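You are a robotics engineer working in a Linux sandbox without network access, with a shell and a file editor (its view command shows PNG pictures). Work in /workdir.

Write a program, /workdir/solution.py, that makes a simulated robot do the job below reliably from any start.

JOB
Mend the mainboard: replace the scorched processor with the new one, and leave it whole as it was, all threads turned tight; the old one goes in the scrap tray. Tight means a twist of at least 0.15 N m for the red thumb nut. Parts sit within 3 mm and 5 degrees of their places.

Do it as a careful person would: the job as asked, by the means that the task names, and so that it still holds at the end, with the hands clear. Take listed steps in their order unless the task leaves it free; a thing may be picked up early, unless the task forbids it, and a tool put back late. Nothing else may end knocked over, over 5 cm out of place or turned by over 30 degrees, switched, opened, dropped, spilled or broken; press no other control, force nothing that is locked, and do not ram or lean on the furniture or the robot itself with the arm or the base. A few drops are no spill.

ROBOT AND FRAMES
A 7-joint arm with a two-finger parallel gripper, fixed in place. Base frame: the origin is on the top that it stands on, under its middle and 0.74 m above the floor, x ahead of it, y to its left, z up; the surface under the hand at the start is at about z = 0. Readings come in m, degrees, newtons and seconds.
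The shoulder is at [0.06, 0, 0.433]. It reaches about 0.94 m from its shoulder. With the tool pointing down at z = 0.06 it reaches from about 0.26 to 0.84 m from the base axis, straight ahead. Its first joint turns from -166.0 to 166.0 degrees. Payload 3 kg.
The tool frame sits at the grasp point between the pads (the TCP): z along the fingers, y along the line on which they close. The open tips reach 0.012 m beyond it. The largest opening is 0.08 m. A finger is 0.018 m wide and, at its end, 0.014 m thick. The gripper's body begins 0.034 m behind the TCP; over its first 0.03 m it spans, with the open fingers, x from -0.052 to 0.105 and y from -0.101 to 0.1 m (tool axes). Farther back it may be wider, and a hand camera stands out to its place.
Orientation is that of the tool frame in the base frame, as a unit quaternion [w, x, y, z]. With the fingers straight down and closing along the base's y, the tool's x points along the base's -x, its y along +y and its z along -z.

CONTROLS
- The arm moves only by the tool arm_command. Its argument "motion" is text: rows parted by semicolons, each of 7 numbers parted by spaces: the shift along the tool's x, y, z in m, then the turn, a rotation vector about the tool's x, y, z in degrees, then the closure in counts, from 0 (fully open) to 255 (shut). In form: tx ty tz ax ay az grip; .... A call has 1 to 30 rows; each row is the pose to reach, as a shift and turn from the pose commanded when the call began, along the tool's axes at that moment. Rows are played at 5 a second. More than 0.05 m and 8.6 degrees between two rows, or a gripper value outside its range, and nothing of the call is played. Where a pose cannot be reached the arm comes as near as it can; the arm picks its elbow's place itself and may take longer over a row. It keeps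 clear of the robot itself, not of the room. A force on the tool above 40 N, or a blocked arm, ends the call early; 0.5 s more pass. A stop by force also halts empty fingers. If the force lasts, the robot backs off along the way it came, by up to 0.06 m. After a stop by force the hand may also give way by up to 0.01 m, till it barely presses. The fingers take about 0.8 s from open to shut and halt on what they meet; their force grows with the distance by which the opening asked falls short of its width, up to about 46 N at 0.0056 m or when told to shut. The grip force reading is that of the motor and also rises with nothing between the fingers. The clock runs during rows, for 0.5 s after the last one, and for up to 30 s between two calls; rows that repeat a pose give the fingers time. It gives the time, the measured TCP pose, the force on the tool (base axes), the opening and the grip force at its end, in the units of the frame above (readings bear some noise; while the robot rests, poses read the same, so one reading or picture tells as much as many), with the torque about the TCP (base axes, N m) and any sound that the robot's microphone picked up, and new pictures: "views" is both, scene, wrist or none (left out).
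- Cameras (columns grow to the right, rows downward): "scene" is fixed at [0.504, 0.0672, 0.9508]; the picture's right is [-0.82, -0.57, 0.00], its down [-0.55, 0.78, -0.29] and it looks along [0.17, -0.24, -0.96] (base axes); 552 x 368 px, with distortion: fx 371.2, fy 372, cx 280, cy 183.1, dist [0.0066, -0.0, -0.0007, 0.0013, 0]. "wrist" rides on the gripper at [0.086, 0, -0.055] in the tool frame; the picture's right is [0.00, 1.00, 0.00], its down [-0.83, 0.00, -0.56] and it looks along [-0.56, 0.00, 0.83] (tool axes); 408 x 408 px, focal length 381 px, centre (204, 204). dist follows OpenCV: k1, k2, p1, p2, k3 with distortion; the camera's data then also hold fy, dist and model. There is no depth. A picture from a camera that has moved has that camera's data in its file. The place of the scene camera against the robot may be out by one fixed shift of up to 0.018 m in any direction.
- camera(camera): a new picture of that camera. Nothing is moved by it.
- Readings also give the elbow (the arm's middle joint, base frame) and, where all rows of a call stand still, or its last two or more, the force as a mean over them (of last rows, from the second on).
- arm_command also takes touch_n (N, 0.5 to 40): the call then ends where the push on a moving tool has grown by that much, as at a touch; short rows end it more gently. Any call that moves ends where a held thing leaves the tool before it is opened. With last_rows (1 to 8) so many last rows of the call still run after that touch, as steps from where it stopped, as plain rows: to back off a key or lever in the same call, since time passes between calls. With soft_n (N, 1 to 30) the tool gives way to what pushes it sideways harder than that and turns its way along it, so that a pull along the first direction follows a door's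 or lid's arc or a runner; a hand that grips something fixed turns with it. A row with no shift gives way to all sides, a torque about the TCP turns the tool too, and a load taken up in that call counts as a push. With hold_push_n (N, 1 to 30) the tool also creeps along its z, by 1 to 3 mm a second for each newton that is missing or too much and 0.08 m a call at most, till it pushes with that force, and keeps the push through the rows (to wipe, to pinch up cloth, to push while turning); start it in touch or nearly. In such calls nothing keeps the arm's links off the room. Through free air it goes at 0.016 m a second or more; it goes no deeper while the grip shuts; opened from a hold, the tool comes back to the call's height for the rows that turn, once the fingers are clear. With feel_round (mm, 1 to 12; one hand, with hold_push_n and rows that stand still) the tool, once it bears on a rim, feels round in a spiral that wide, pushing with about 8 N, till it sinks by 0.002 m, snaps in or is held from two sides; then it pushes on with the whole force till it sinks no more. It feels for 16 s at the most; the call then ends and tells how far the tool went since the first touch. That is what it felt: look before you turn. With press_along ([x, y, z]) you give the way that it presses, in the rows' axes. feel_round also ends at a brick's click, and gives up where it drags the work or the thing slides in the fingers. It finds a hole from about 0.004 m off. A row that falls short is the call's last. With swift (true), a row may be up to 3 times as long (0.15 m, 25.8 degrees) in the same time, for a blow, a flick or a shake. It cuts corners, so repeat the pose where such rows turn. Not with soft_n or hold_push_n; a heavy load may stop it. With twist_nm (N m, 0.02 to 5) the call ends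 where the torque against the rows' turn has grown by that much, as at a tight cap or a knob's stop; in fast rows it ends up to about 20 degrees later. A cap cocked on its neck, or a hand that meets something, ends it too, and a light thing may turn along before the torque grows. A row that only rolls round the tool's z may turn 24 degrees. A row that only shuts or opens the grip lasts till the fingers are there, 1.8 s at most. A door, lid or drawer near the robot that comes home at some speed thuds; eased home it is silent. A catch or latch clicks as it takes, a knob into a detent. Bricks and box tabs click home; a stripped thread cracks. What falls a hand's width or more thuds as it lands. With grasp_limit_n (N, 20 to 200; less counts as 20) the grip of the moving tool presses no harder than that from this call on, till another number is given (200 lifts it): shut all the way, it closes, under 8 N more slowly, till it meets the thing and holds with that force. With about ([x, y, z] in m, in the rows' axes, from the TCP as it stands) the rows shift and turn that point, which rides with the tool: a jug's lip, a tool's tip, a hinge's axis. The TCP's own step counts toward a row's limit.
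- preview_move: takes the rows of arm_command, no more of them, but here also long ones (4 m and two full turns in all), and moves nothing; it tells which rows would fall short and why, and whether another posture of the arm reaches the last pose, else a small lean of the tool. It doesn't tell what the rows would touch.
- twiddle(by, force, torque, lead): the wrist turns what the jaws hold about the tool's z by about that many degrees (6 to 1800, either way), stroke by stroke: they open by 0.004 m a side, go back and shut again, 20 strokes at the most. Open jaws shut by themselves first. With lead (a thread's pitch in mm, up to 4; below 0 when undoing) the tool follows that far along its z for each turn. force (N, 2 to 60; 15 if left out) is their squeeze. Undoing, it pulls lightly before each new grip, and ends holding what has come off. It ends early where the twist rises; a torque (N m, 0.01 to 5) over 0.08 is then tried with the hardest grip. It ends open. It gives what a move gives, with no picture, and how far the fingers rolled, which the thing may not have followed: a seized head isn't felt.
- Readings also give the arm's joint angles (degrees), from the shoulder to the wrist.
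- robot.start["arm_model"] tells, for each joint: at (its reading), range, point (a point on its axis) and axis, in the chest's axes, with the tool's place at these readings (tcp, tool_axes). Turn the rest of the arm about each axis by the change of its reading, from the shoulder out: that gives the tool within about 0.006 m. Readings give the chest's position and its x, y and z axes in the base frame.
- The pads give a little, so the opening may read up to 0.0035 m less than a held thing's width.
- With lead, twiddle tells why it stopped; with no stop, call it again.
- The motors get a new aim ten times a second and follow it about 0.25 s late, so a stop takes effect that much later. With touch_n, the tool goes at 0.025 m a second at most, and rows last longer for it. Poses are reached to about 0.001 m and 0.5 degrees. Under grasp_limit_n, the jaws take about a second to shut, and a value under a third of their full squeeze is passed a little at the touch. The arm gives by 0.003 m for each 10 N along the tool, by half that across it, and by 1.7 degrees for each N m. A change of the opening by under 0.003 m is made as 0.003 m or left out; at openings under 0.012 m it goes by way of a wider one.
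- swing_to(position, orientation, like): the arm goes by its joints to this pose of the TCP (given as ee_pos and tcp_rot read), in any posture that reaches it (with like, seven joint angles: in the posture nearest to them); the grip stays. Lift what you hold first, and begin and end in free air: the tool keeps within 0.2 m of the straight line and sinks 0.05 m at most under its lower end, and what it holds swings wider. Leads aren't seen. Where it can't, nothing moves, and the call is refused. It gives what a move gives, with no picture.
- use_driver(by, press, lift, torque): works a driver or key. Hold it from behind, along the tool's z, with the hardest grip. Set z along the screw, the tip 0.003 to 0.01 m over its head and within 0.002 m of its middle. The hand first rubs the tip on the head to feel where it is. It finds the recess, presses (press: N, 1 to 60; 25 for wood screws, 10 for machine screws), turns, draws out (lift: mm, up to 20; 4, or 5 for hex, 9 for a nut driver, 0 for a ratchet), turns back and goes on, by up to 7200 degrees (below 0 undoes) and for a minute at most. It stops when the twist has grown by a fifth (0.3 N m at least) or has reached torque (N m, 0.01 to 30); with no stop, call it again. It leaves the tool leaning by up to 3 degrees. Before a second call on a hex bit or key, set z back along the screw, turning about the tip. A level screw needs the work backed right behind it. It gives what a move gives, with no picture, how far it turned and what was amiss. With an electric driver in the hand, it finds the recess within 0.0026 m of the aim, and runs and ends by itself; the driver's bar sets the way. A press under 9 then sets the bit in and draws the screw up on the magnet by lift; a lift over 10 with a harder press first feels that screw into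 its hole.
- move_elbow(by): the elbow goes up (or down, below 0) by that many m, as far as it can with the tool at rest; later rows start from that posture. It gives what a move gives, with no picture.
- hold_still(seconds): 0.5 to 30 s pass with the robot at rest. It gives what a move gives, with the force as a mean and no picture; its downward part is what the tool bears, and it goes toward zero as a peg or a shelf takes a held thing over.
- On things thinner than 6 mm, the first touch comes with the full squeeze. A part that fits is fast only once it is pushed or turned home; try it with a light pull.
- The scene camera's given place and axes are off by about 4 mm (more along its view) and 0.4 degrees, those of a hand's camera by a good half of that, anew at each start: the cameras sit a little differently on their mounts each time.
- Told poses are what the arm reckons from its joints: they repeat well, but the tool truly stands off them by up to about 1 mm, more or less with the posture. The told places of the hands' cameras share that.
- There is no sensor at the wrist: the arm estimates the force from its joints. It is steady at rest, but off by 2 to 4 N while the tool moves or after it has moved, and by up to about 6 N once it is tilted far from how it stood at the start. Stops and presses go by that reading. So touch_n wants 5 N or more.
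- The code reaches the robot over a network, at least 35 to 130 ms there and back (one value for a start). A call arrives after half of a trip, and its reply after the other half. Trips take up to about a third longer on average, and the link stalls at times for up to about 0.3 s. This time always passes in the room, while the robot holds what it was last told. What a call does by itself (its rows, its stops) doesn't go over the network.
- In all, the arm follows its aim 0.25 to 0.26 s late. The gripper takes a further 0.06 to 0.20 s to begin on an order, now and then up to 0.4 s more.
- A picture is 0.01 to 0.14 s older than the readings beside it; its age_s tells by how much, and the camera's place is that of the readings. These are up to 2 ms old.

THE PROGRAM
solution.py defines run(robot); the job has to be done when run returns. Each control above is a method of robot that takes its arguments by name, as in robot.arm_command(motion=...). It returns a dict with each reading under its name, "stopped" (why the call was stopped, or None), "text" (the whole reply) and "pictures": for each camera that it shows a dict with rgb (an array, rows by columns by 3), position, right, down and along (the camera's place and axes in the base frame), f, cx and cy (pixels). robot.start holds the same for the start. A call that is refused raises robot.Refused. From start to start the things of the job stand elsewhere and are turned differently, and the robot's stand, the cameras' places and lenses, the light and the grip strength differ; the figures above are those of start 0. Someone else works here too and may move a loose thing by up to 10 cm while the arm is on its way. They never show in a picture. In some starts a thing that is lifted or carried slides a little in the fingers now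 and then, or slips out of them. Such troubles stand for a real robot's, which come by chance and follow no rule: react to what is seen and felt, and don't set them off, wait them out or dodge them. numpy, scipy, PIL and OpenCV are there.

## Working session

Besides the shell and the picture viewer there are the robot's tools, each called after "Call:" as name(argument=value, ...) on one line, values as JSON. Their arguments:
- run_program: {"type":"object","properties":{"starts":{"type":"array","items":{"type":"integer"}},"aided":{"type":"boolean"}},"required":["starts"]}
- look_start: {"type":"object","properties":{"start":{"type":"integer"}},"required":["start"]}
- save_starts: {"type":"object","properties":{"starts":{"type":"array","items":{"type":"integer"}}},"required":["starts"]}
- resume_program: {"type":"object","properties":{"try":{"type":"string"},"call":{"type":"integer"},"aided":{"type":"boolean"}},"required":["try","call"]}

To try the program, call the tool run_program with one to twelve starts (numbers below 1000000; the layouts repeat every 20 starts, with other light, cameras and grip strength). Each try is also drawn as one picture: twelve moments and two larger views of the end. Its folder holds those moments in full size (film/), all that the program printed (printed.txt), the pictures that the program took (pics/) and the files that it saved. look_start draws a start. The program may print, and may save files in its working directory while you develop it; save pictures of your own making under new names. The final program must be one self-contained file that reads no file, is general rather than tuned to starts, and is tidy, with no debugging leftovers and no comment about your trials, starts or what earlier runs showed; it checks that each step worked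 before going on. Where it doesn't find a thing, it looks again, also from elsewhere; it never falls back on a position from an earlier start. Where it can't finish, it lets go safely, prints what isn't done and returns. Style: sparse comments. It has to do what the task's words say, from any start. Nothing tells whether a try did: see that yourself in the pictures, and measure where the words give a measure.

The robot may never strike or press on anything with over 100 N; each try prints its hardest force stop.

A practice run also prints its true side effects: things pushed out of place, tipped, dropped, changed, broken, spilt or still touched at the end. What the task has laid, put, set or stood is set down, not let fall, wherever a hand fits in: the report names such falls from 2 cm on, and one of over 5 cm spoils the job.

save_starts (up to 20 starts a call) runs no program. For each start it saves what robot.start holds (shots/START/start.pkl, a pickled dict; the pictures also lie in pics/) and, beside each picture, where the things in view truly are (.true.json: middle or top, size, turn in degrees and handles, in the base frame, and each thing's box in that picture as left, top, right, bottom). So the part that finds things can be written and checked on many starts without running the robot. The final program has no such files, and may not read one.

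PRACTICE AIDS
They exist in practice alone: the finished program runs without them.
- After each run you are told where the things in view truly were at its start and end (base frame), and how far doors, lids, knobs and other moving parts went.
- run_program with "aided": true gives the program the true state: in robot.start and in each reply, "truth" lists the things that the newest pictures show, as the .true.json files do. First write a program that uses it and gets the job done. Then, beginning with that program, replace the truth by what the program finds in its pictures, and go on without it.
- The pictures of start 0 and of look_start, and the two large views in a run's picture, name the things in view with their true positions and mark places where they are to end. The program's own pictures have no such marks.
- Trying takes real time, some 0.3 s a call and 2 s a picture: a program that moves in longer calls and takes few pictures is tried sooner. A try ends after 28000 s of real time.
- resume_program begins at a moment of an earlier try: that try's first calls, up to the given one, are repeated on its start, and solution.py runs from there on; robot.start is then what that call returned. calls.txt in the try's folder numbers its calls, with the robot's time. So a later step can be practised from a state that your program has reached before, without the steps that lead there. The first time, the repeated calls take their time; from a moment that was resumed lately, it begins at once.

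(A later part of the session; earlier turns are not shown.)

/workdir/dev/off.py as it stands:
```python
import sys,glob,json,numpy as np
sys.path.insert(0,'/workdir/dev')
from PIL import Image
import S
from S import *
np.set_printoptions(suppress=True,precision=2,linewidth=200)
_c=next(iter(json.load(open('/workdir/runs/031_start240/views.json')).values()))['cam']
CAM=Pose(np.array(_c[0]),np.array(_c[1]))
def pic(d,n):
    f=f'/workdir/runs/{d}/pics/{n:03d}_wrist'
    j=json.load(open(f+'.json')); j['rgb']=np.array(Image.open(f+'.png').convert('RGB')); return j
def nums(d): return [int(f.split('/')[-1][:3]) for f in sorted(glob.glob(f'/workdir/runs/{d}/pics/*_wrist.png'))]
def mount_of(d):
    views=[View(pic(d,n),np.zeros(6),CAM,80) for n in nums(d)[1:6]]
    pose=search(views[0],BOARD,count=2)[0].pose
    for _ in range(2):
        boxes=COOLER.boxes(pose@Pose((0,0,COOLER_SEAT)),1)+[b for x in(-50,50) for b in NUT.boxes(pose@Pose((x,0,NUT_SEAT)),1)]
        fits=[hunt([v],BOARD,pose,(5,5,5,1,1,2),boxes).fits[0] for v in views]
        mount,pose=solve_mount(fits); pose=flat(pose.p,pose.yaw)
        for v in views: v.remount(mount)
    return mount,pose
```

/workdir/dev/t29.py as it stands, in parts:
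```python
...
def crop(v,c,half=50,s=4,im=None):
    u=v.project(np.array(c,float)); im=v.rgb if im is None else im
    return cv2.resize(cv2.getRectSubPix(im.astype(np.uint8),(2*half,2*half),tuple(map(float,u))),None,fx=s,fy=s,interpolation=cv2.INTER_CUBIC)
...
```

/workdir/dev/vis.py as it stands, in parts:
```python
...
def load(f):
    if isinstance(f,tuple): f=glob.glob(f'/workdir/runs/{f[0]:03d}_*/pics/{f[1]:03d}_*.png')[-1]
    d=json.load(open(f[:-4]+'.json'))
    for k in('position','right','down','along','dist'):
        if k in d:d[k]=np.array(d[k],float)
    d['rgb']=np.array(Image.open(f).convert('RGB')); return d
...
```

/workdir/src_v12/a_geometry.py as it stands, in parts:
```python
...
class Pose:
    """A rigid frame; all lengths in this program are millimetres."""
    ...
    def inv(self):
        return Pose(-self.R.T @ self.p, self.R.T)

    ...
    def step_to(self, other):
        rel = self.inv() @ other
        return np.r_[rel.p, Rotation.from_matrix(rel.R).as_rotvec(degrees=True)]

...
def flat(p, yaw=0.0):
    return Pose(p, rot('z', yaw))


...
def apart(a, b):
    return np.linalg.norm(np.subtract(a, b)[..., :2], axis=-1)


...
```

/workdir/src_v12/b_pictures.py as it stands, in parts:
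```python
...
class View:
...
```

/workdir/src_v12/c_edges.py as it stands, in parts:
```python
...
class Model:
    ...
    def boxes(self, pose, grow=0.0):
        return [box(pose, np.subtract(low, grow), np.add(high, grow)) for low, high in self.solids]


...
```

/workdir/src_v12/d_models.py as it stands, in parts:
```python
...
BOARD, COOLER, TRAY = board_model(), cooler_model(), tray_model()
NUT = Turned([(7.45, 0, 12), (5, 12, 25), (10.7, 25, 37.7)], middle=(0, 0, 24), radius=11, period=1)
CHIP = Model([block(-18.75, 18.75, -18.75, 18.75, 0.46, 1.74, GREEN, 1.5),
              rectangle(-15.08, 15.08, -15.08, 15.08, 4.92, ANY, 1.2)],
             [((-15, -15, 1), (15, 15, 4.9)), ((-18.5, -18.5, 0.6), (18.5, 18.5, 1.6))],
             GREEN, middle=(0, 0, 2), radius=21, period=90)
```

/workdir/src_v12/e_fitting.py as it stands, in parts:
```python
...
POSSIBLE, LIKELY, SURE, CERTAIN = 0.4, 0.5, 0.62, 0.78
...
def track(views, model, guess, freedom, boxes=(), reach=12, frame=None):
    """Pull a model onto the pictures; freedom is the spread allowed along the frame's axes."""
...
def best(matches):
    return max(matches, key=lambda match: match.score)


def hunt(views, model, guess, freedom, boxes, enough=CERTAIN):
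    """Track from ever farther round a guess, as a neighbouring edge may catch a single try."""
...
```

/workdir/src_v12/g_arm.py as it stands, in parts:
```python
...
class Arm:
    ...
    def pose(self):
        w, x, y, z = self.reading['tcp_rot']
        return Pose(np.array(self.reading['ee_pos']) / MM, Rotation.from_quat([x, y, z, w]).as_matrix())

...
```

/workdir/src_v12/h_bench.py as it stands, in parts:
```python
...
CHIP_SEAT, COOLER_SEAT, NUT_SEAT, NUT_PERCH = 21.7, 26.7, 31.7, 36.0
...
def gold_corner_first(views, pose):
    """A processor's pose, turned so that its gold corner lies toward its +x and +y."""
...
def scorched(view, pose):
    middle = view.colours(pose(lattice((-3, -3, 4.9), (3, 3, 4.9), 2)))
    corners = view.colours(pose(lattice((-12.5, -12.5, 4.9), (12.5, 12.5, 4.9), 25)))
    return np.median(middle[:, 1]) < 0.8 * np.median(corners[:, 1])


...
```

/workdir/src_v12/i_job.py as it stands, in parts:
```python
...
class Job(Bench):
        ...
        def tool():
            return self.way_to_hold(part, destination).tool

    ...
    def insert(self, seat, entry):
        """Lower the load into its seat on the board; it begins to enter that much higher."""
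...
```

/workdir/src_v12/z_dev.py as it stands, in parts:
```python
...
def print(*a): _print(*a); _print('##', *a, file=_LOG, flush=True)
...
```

```bash
cd /workdir/dev; cat > bb.py <<'E'
from off import *
def trace(d):
    mount,b=mount_of(d); b0=b; out=[]; ref={}
    cams=[int(l.split()[0]) for l in open(f'/workdir/runs/{d}/calls.txt') if 'camera' in l]
    allp=[f.split('/')[-1] for f in sorted(glob.glob(f'/workdir/runs/{d}/pics/*.png'))][2:]
    call={int(f[:3]):c for f,c in zip(allp,cams)}
    for n in nums(d)[6:]:
        p=pic(d,n)
        if not 0.173<p['position'][2]<0.179: continue
        v=View(p,mount,CAM,36)
        x=50*np.sign((b.inv()@v.tool).p[0])
        cb=COOLER.boxes(b@Pose((0,0,COOLER_SEAT)),1); nb=lambda x:NUT.boxes(b@Pose((x,0,NUT_SEAT)),1)
        m=hunt([v],BOARD,b,(3,3,0,0,0,2),cb+nb(50)+nb(-50))
        if m.score<SURE: continue
        b=flat(m.pose.p,m.pose.yaw)
        k=best(track([v],NUT,b@Pose((x,0,NUT_SEAT+up)),(0.1,0.1,3,0,0,0),cb+nb(-x),6) for up in (0,3,6))
        h=k.pose.p[2]-b.p[2]
        out.append(f"{call[n]}{'A' if x<0 else 'B'}{round(450*(h-ref.setdefault(x,h)))}({b.p[0]-b0.p[0]:.1f},{b.p[1]-b0.p[1]:.1f},{b.yaw-b0.yaw:.1f}d)")
    print(d,*out[5:])
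trace(sys.argv[1])
E
ls -d ../runs/052_* | xargs -n1 basename | xargs -P 6 -n1 python bb.py | sort; python - <<'E'
from off import *
d='052_start368'
for n in nums(d)[1:]:
    v=View(pic(d,n),np.zeros(6),CAM,36)
    if v.tool.p[1]<-330: print(n,np.round(v.tool.p),round(v.tool.yaw),round(180-v.tool.tilt))
E
```

```text
052_start364 72B1774(-0.4,0.8,-0.2d) 240A2137(-0.7,1.0,-0.2d) 248A1287(-1.2,0.9,0.0d) 256A211(-1.2,1.0,0.0d) 264A88(-1.1,0.9,-0.0d) 279B2129(-1.4,0.7,0.0d) 287B1232(-1.5,0.7,0.1d) 295B172(-1.1,0.2,-0.3d) 303B15(-1.0,0.2,-0.2d) 305A59(-0.7,0.8,-0.3d) 307B-1(-1.3,0.5,-0.3d) 309A17(-1.1,0.6,-0.3d) 323B66(-1.1,0.7,-0.4d) 337A-22(-1.1,1.1,-0.4d) 355B-13(-1.3,0.9,-0.9d) 369A-40(-1.4,1.0,-0.9d) 383B-48(-1.6,1.1,-1.1d) 401B-44(-1.6,1.3,-1.0d) 419A-24(-1.5,1.4,-1.1d) 421B-47(-1.5,1.4,-1.1d)
052_start365 75B1822(-0.3,1.2,-0.1d) 209A2222(-1.1,1.2,-0.0d) 217A1178(-1.6,0.7,0.3d) 225A76(-2.1,0.5,0.3d) 253B2227(-1.9,0.4,0.2d) 261B1080(-1.8,0.2,-0.2d) 269B192(-2.0,-0.3,-0.1d) 276B74(-1.8,0.1,-0.1d) 278A17(-3.0,-0.8,-0.6d) 280B27(-1.8,0.1,-0.1d) 282B15(-1.7,0.1,-0.1d) 300A20(-1.9,-0.2,-0.6d) 318B14(-1.9,-0.1,-0.8d) 336A-1(-2.2,-0.5,-1.3d) 354B-44(-2.0,-0.3,-1.4d) 372A6(-2.1,-0.9,-1.8d) 390A95(-2.2,-0.9,-1.9d) 404A47(-2.2,-0.8,-1.9d) 406B17(-2.4,-0.6,-1.9d)
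052_start366 75B1832(-0.6,0.7,0.1d) 211A2179(-0.6,1.0,0.1d) 219A1135(-1.0,1.3,-0.0d) 228A415(-1.7,1.1,0.0d) 235A78(-1.8,0.4,0.4d) 250B2138(-2.0,0.5,0.5d) 258B1291(-1.3,-0.2,-0.1d) 266B195(-1.4,-0.2,-0.1d) 274B53(-1.3,-0.0,-0.0d) 276A33(-1.3,0.0,0.0d) 278B15(-1.3,-0.3,-0.1d) 280A5(-1.2,-0.0,0.0d) 298B-31(-1.6,-0.3,0.0d) 316A-40(-0.7,-1.2,-1.4d) 330B10(-0.8,-1.5,-1.4d) 344B-8(-0.4,-2.0,-2.4d) 362B-5(-0.1,-2.4,-3.5d) 376B-27(0.1,-2.8,-3.9d) 390B36(0.7,-3.2,-4.6d) 408B-32(0.4,-3.5,-4.8d) 426A-14(1.0,-4.2,-5.6d) 428B-30(1.1,-4.3,-5.6d)
052_start367 73B1891(-0.4,0.4,-0.5d) 197A2245(-0.9,0.5,-0.5d) 205A1195(-1.0,-0.1,-0.0d) 213A222(-1.3,-0.2,-0.1d) 220A12(-1.2,-0.0,-0.1d) 235B2195(-1.5,-0.3,-0.2d) 243B1301(-1.3,-0.5,-0.2d) 251B366(-1.5,-0.5,-0.2d) 258B73(-1.1,-0.6,-0.3d) 260A-7(-1.1,-0.3,-0.3d) 262B82(-1.1,-0.6,-0.3d) 264B68(-1.1,-0.6,-0.3d) 282A69(-0.8,-0.8,-0.6d) 300B-10(-1.1,-0.8,-0.6d) 314A19(-0.7,-1.4,-1.3d) 332B-5(-0.9,-1.5,-1.2d) 346A36(-0.3,-1.8,-1.7d) 360A45(-0.4,-1.8,-1.6d) 362B-54(-0.5,-2.0,-1.6d)
052_start368 70B1810(-0.2,0.8,-0.5d) 189A2224(-0.4,0.9,-0.5d) 197A1127(-0.6,0.8,-0.4d) 205A95(-1.0,0.9,-0.5d) 220B2181(-1.0,0.9,-0.5d) 228B1266(-0.9,0.6,-0.8d) 236B199(-0.9,0.4,-0.8d) 244B12(-0.8,0.8,-0.6d) 246A67(-0.6,0.7,-0.5d) 248B42(-0.8,0.7,-0.6d) 250A130(-0.4,0.9,-0.5d) 268B11(-1.0,1.2,-1.1d) 282A37(-0.7,1.4,-0.9d) 296B-33(-1.4,1.9,-1.5d) 310A36(-1.1,2.3,-1.4d) 324B14(-1.6,2.8,-2.0d) 338A24(-1.4,3.1,-1.9d) 340B-68(-1.6,3.2,-2.0d)
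052_start369 77B1796(-0.5,0.2,0.1d) 207A2129(-0.9,0.3,-0.1d) 215A1083(-1.0,-0.3,0.1d) 222A596(-1.2,-0.2,0.1d) 230A0(-1.3,-0.3,0.1d) 245B2141(-1.3,-0.6,0.0d) 253B1430(-1.2,-0.7,-0.0d) 261B613(-1.2,-0.8,-0.1d) 268B61(-1.2,-0.8,-0.1d) 270A57(-1.4,-0.3,-0.1d) 272B2(-1.4,-0.6,-0.1d) 274A5(-1.3,-0.5,-0.1d) 292B51(-1.6,-0.9,0.2d) 306A-62(-1.4,-1.6,-0.6d) 324B-22(-1.3,-2.2,-0.5d) 338A-52(-0.7,-2.5,-1.2d) 356A-19(-0.6,-2.7,-1.1d) 358B-22(-1.0,-3.3,-1.1d)
052_start370 69B1802(-0.2,-0.7,0.2d) 222A2222(-0.7,-0.8,-0.1d) 230A1130(-0.6,-1.0,-0.0d) 238A210(-0.8,-1.1,-0.0d) 246A46(-0.7,-0.9,-0.1d) 261B2126(-0.6,-1.0,-0.3d) 269B1061(-0.6,-0.7,-0.2d) 277B44(-0.5,-0.8,-0.3d) 279A68(-0.5,-1.0,-0.3d) 281B39(-0.5,-0.7,-0.3d) 283A76(-0.5,-0.6,-0.2d) 301B-28(-0.9,-0.9,-0.1d) 319A-43(0.0,-2.1,-1.0d) 333B-45(-0.5,-2.1,-0.9d) 347A-20(-0.1,-2.7,-1.2d) 365A51(-0.5,-3.2,-0.8d) 367B-15(-0.4,-3.0,-0.9d)
052_start371 72B1802(0.0,0.0,0.1d) 209A2176(-0.3,0.3,-0.0d) 217A1061(-0.3,0.1,0.0d) 225A213(-0.6,0.3,-0.0d) 232A10(-0.8,0.2,-0.0d) 247B2165(-0.9,0.4,-0.0d) 255B1304(-0.5,0.3,-0.4d) 263B195(-0.7,0.3,-0.3d) 270B4(-0.4,0.2,-0.4d) 272A41(-0.2,-0.3,-0.4d) 274B44(-0.1,0.2,-0.4d) 276A40(-0.2,-0.5,-0.4d) 294B35(-0.9,0.7,-0.9d) 308A-12(-0.6,0.5,-0.9d) 322B-7(-1.0,1.5,-1.4d) 340A-50(-1.0,1.0,-1.3d) 342B12(-1.1,1.4,-1.3d)
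052_start372 72B1866(-0.3,1.1,0.1d) 217A2210(-0.3,1.2,0.4d) 225A1137(-0.7,1.2,0.3d) 234A569(-1.1,1.2,0.3d) 243A43(-1.3,1.2,0.3d) 258B2191(-1.4,0.8,0.2d) 266B1334(-1.4,1.1,0.1d) 274B228(-1.4,1.0,0.2d) 281B-19(-1.4,1.0,0.2d) 283A12(-1.6,1.2,0.2d) 285B22(-1.5,0.8,0.2d) 287B29(-1.4,1.0,0.2d) 301A62(-1.3,0.9,0.1d) 319B1(-1.5,0.9,-0.0d) 333A61(-0.7,1.0,-0.3d) 347A15(-1.1,1.4,-0.5d) 361A-13(-1.4,1.6,-0.6d) 363B2(-1.3,1.4,-0.7d)
052_start373 80B1813(-1.6,2.9,-0.3d) 209A2175(-1.8,2.8,-0.0d) 217A1126(-2.2,2.1,0.3d) 225A223(-2.6,1.4,0.4d) 233A69(-2.3,1.4,0.6d) 248B2232(-2.4,1.5,0.5d) 256B1094(-2.2,1.3,0.4d) 264B75(-2.1,1.4,0.3d) 266A64(-2.1,1.0,0.3d) 268B66(-2.2,1.3,0.3d) 270B79(-2.2,1.3,0.3d) 288A97(-1.9,1.4,0.5d) 302B7(-2.3,1.7,0.3d) 316A21(-2.2,1.7,0.3d) 330A36(-2.4,2.1,0.1d) 344A66(-2.5,2.5,-0.2d) 346B-40(-3.0,2.5,-0.2d)
052_start374 69B1887(-0.4,1.0,-0.0d) 204A2248(-0.8,1.2,-0.2d) 212A1206(-1.0,0.8,-0.1d) 220A361(-1.0,0.5,0.2d) 229A25(-1.4,0.2,0.3d) 244B2200(-1.6,0.6,0.2d) 252B1068(-1.4,0.1,-0.1d) 259B307(-1.2,0.1,-0.1d) 266B71(-1.2,0.1,-0.1d) 268A74(-1.2,-0.2,-0.1d) 270B76(-1.0,-0.1,-0.1d) 272A53(-0.9,-0.1,-0.1d) 286B46(-1.3,-0.0,-0.2d) 300A37(-1.2,-0.8,-1.1d) 314B35(-1.8,-0.8,-1.2d) 328A41(-1.5,-1.3,-1.5d) 346A21(-1.5,-1.1,-1.5d) 348B75(-1.6,-0.8,-1.6d)
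052_start375 76B1835(0.0,0.5,0.1d) 197A2188(-0.5,0.3,-0.0d) 205A1120(-0.5,0.4,-0.0d) 213A68(-1.3,0.3,-0.1d) 228B2222(-1.1,0.7,-0.1d) 236B1087(-1.5,0.9,-0.0d) 244B187(-1.4,0.9,-0.0d) 251B-4(-1.4,0.7,-0.1d) 253A96(-1.1,0.9,-0.0d) 255B44(-1.3,0.8,-0.1d) 257A91(-1.1,0.6,-0.0d) 275B42(-1.5,0.9,-0.0d) 289A-32(-1.3,0.2,-0.1d) 303B-60(-1.4,0.4,-0.1d) 317A11(-1.3,0.3,-0.2d) 331A15(-1.2,0.3,-0.3d) 333B-8(-1.3,0.7,-0.3d)
117 [ 661. -390.   63.] -75 0
181 [ 662. -390.   75.] -75 0
```

View /workdir/runs/052_start368/film.png

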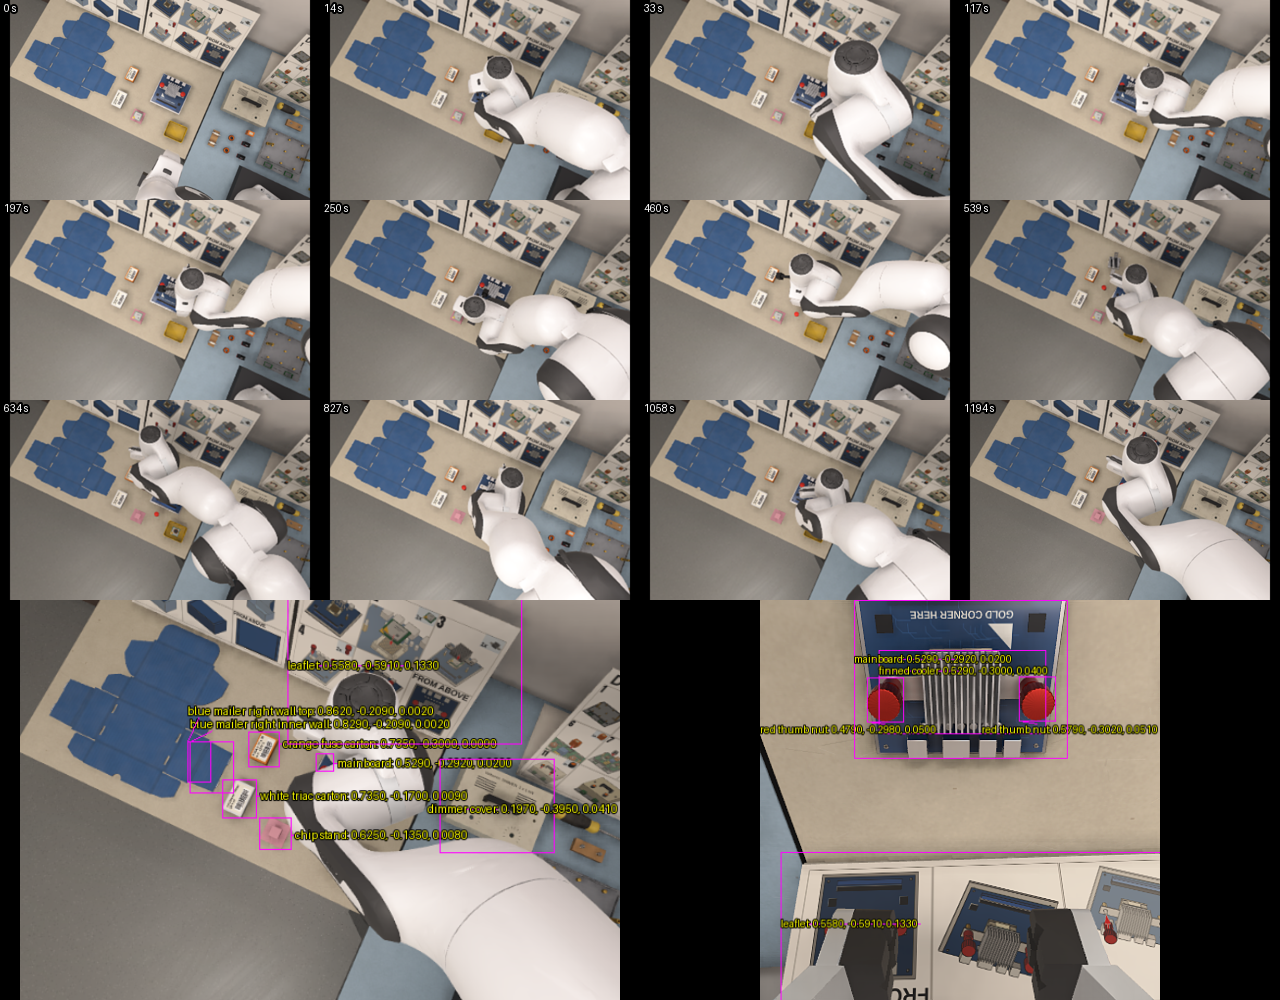

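```bash
cd /workdir; python - <<'E'
import cv2,glob,numpy as np
fs=sorted(glob.glob('runs/052_start368/film/*.png')); 
g=[np.float32(cv2.imread(f,0)) for f in fs]; H,W=g[0].shape; print(H,W)
s=W/300
box=(slice(int(2*s),int(35*s)),slice(int(215*s),int(250*s)))
for f,x in zip(fs,g): print(f.split('/')[-1],np.round(cv2.phaseCorrelate(g[0][box].copy(),x[box].copy(),cv2.createHanningWindow(x[box].shape[::-1],cv2.CV_32F))[0],2))
E
cd dev; python - <<'E'
from off import *
d='052_start368'
cams=[l.split()[:2] for l in open(f'/workdir/runs/{d}/calls.txt') if 'camera' in l]
allp=[f.split('/')[-1] for f in sorted(glob.glob(f'/workdir/runs/{d}/pics/*.png'))][2:]
call={int(f[:3]):c for f,c in zip(allp,cams)}
for n in nums(d)[1:38]:
    v=View(pic(d,n),np.zeros(6),CAM,36); print(n,call[n][1],np.round(v.tool.p),round(v.tool.yaw),end=' | ')
E
echo; cat seated_sheet.py
```

```text
400 640
00_0s.png [ 0.5 -0. ]
01_14s.png [0.64 0.08]
02_33s.png [0.58 0.12]
03_117s.png [0.59 0.25]
04_197s.png [0.62 0.23]
05_250s.png [0.62 0.12]
06_460s.png [0.67 0.17]
07_539s.png [0.65 0.15]
08_634s.png [0.65 0.11]
09_827s.png [0.63 0.21]
10_1058s.png [0.62 0.17]
11_1194s.png [ 0.48 -0.09]
5 7.2 [ 397. -225.  370.] -29 | 9 15.0 [ 532. -302.  120.] 131 | 12 18.9 [ 532. -302.  140.] 51 | 14 22.8 [ 531. -301.  110.] -29 | 17 26.5 [ 532. -301.  141.] -104 | 21 32.6 [ 423. -241.  370.] -30 | 25 37.8 [ 479. -302.  122.] -2 | 36 125.7 [ 480. -302.  121.] -2 | 46 206.0 [ 479. -302.  122.] -2 | 55 238.6 [ 480. -301.   91.] -162 | 57 243.1 [ 548. -179.   76.] 90 | 66 258.8 [ 423. -240.  370.] -30 | 69 263.8 [ 579. -301.  121.] 3 | 78 351.4 [ 579. -301.  121.] 3 | 87 430.4 [ 580. -302.  121.] 3 | 95 462.6 [ 580. -302.   91.] -167 | 98 469.6 [ 651. -263.   76.] 15 | 105 483.0 [ 423. -240.  370.] -30 | 109 488.3 [ 530.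 -300.  102.] 0 | 115 499.8 [ 530. -301.   78.] 0 | 117 503.7 [ 661. -390.   63.] -75 | 125 517.4 [ 423. -240.  369.] -30 | 128 527.2 [ 440. -142.  110.] -88 | 132 535.3 [ 530. -301.   86.] -90 | 139 545.3 [ 530. -301.   46.] -91 | 142 554.1 [ 440. -143.   60.] -88 | 144 556.0 [ 440. -142.   53.] -88 | 153 569.2 [ 440. -143.  109.] -88 | 155 572.5 [ 441. -143.   69.] -88 | 158 581.5 [ 424. -241.  370.] -30 | 160 585.6 [593. -90. 316.] -90 | 163 595.0 [ 625. -133.   81.] -90 | 172 610.7 [ 530. -301.   60.] -90 | 178 620.2 [ 530. -300.   96.] -90 | 181 624.0 [ 662. -390.   75.] -75 | 189 638.0 [ 530. -301.   82.] 0 | 196 650.9 [ 530. -301.  101.] -90 | 
import glob,json,sys
from PIL import Image,ImageDraw
ims=[]
for d in sorted(glob.glob(f'runs/{sys.argv[1]}_*')):
    c=[]
    for f in sorted(glob.glob(d+'/pics/*_wrist.json')):
        j=json.load(open(f)); n=int(f.split('/')[-1][:3])
        if n>150 and 0.147<j["position"][2]<0.1513 and abs(j['along'][0])<0.15: c.append(f)
    print(d,[x[-14:-11] for x in c])
    im=Image.open(c[0][:-5]+'.png').convert('RGB').crop((84,0,324,200)).resize((480,400),Image.BICUBIC)
    ImageDraw.Draw(im).text((3,3),d[-3:],fill=(255,0,255)); ims.append(im)
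W=Image.new('RGB',(480*4,400*3))
for k,i in enumerate(ims): W.paste(i,(480*(k%4),400*(k//4)))
W.save(f'dev/seated_{sys.argv[1]}.png')
```

```bash
cd /workdir; python - <<'E'
import json,glob
for s in (8,15):
  for f in glob.glob(f'/workdir/shots/{s}/pics/*.true.json'):
    j=json.load(open(f))
    print(s,f[-22:],[(t['centre']) for t in (j if isinstance(j,list) else j.get('things',[])) if t['name']=='leaflet'])
E
cat > dev/seated2.py <<'E'
import sys; sys.path.insert(0,'/workdir/dev')
from off import *
from PIL import ImageDraw
ims=[]
for d in sorted(x.split('/')[-1] for x in glob.glob(f'/workdir/runs/{sys.argv[1]}_*')):
    m,b=mount_of(d); hit=None
    for n in nums(d)[20:]:
        p=json.load(open(f'/workdir/runs/{d}/pics/{n:03d}_wrist.json'))
        if not 0.148<p['position'][2]<0.1535: continue
        v=View(pic(d,n),m,CAM,46)
        if apart(v.tool.p,b.p)>8: continue
        bb=hunt([v],BOARD,b,(3,3,0,0,0,2),CHIP.boxes(b@Pose((0,0,CHIP_SEAT)),1)).pose
        seat=flat(bb.p,bb.yaw)@Pose((0,0,CHIP_SEAT)); k=track([v],CHIP,seat,(2,2,1,2,2,2),(),5)
        if k.score>LIKELY: hit=(n,k.score,seat.step_to(gold_corner_first([v],k.pose)),scorched(v,k.pose))
    print(d,hit)
    im=Image.open(f'/workdir/runs/{d}/pics/{hit[0]:03d}_wrist.png').convert('RGB').crop((74,40,334,270)).resize((338,299),Image.BICUBIC)
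    t=Image.open(f'/workdir/runs/{d}/pics/{nums(d)[-2]:03d}_wrist.png').convert('RGB').resize((150,150)); e=Image.open(f'/workdir/runs/{d}/pics/{nums(d)[-1]:03d}_wrist.png').convert('RGB').resize((150,150))
    c=Image.new('RGB',(490,302)); c.paste(im,(0,0)); c.paste(t,(338,0)); c.paste(e,(338,150))
    ImageDraw.Draw(c).text((3,3),d[-3:],fill=(255,0,255)); ims.append(c)
W=Image.new('RGB',(490*3,302*4))
for k,i in enumerate(ims): W.paste(i,(490*(k%3),302*(k//3)))
W.save(f'/workdir/dev/seated_{sys.argv[1]}.png')
E
python dev/seated2.py 052
```

```text
8 cs/000_wrist.true.json []
8 cs/000_scene.true.json []
15 cs/000_wrist.true.json [[0.66, -0.539, 0.133]]
15 cs/000_scene.true.json [[0.66, -0.539, 0.133]]
052_start364 (230, np.float64(0.9035532994923858), array([ 0.03, -0.36, -0.91, -0.46,  0.05,  0.32]), np.False_)
052_start365 (199, np.float64(0.8527918781725888), array([-0.36,  0.23,  0.04, -0.99, -0.27,  0.1 ]), np.False_)
052_start366 (195, np.float64(0.883248730964467), array([-0.46,  0.07, -0.07, -1.48, -0.31,  0.27]), np.False_)
052_start367 (186, np.float64(0.9035532994923858), array([ 0.09, -0.57, -0.52, -0.56, -0.02, -0.03]), np.False_)
052_start368 (178, np.float64(0.9187817258883249), array([-0.15,  0.06, -0.46, -0.46,  0.12,  0.03]), np.False_)
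052_start369 (197, np.float64(0.9137055837563451), array([-0.37, -0.3 , -0.21, -0.6 ,  0.11,  0.26]), np.False_)
052_start370 (209, np.float64(0.9086294416243654), array([-0.04, -0.21, -0.46, -0.61,  0.1 ,  0.25]), np.False_)
052_start371 (196, np.float64(0.8984771573604061), array([ 0.34, -0.02, -0.78, -0.74,  0.33, -0.09]), np.False_)
052_start372 (205, np.float64(0.8883248730964467), array([-0.33, -0.57, -0.37, -0.68, -0.33,  0.19]), np.False_)
052_start373 (199, np.float64(0.9187817258883249), array([-0.17,  0.04, -0.53, -0.7 , -0.02,  0.21]), np.False_)
052_start374 (185, np.float64(0.9137055837563451), array([-0.29, -0.59, -0.51, -0.47, -0.08,  0.04]), np.False_)
052_start375 (187, np.float64(0.8984771573604061), array([ 0.08, -0.33, -0.43, -0.65,  0.05,  0.58]), np.False_)
```

View /workdir/dev/seated_052.png

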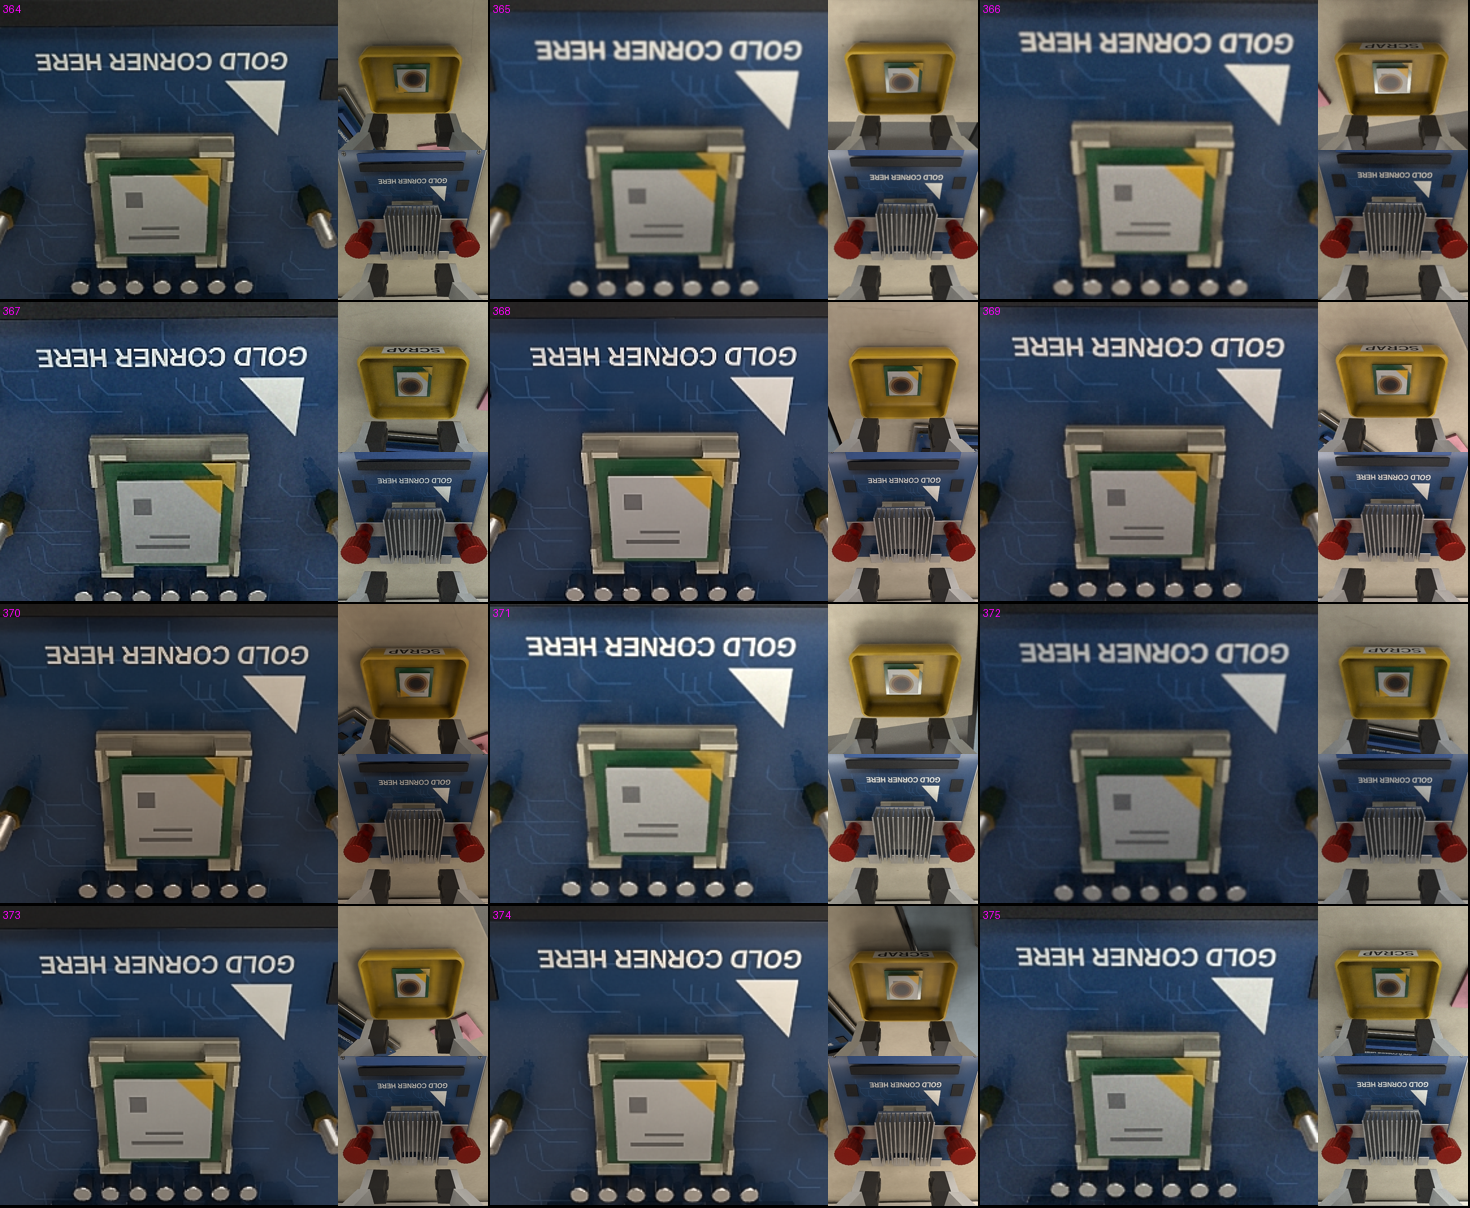

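```bash
cd /workdir; cmp solution.py dev/final_052.py && echo final; python - <<'E'
from PIL import Image
W=Image.new('RGB',(1260,400))
for k,d in enumerate(('031_start248','034_start328','052_start368')):
    W.paste(Image.open(f'runs/{d}/film.png').crop((750,600,1170,1000)),(420*k,0))
W.save('dev/leaf.png')
E
```

```text
final
```

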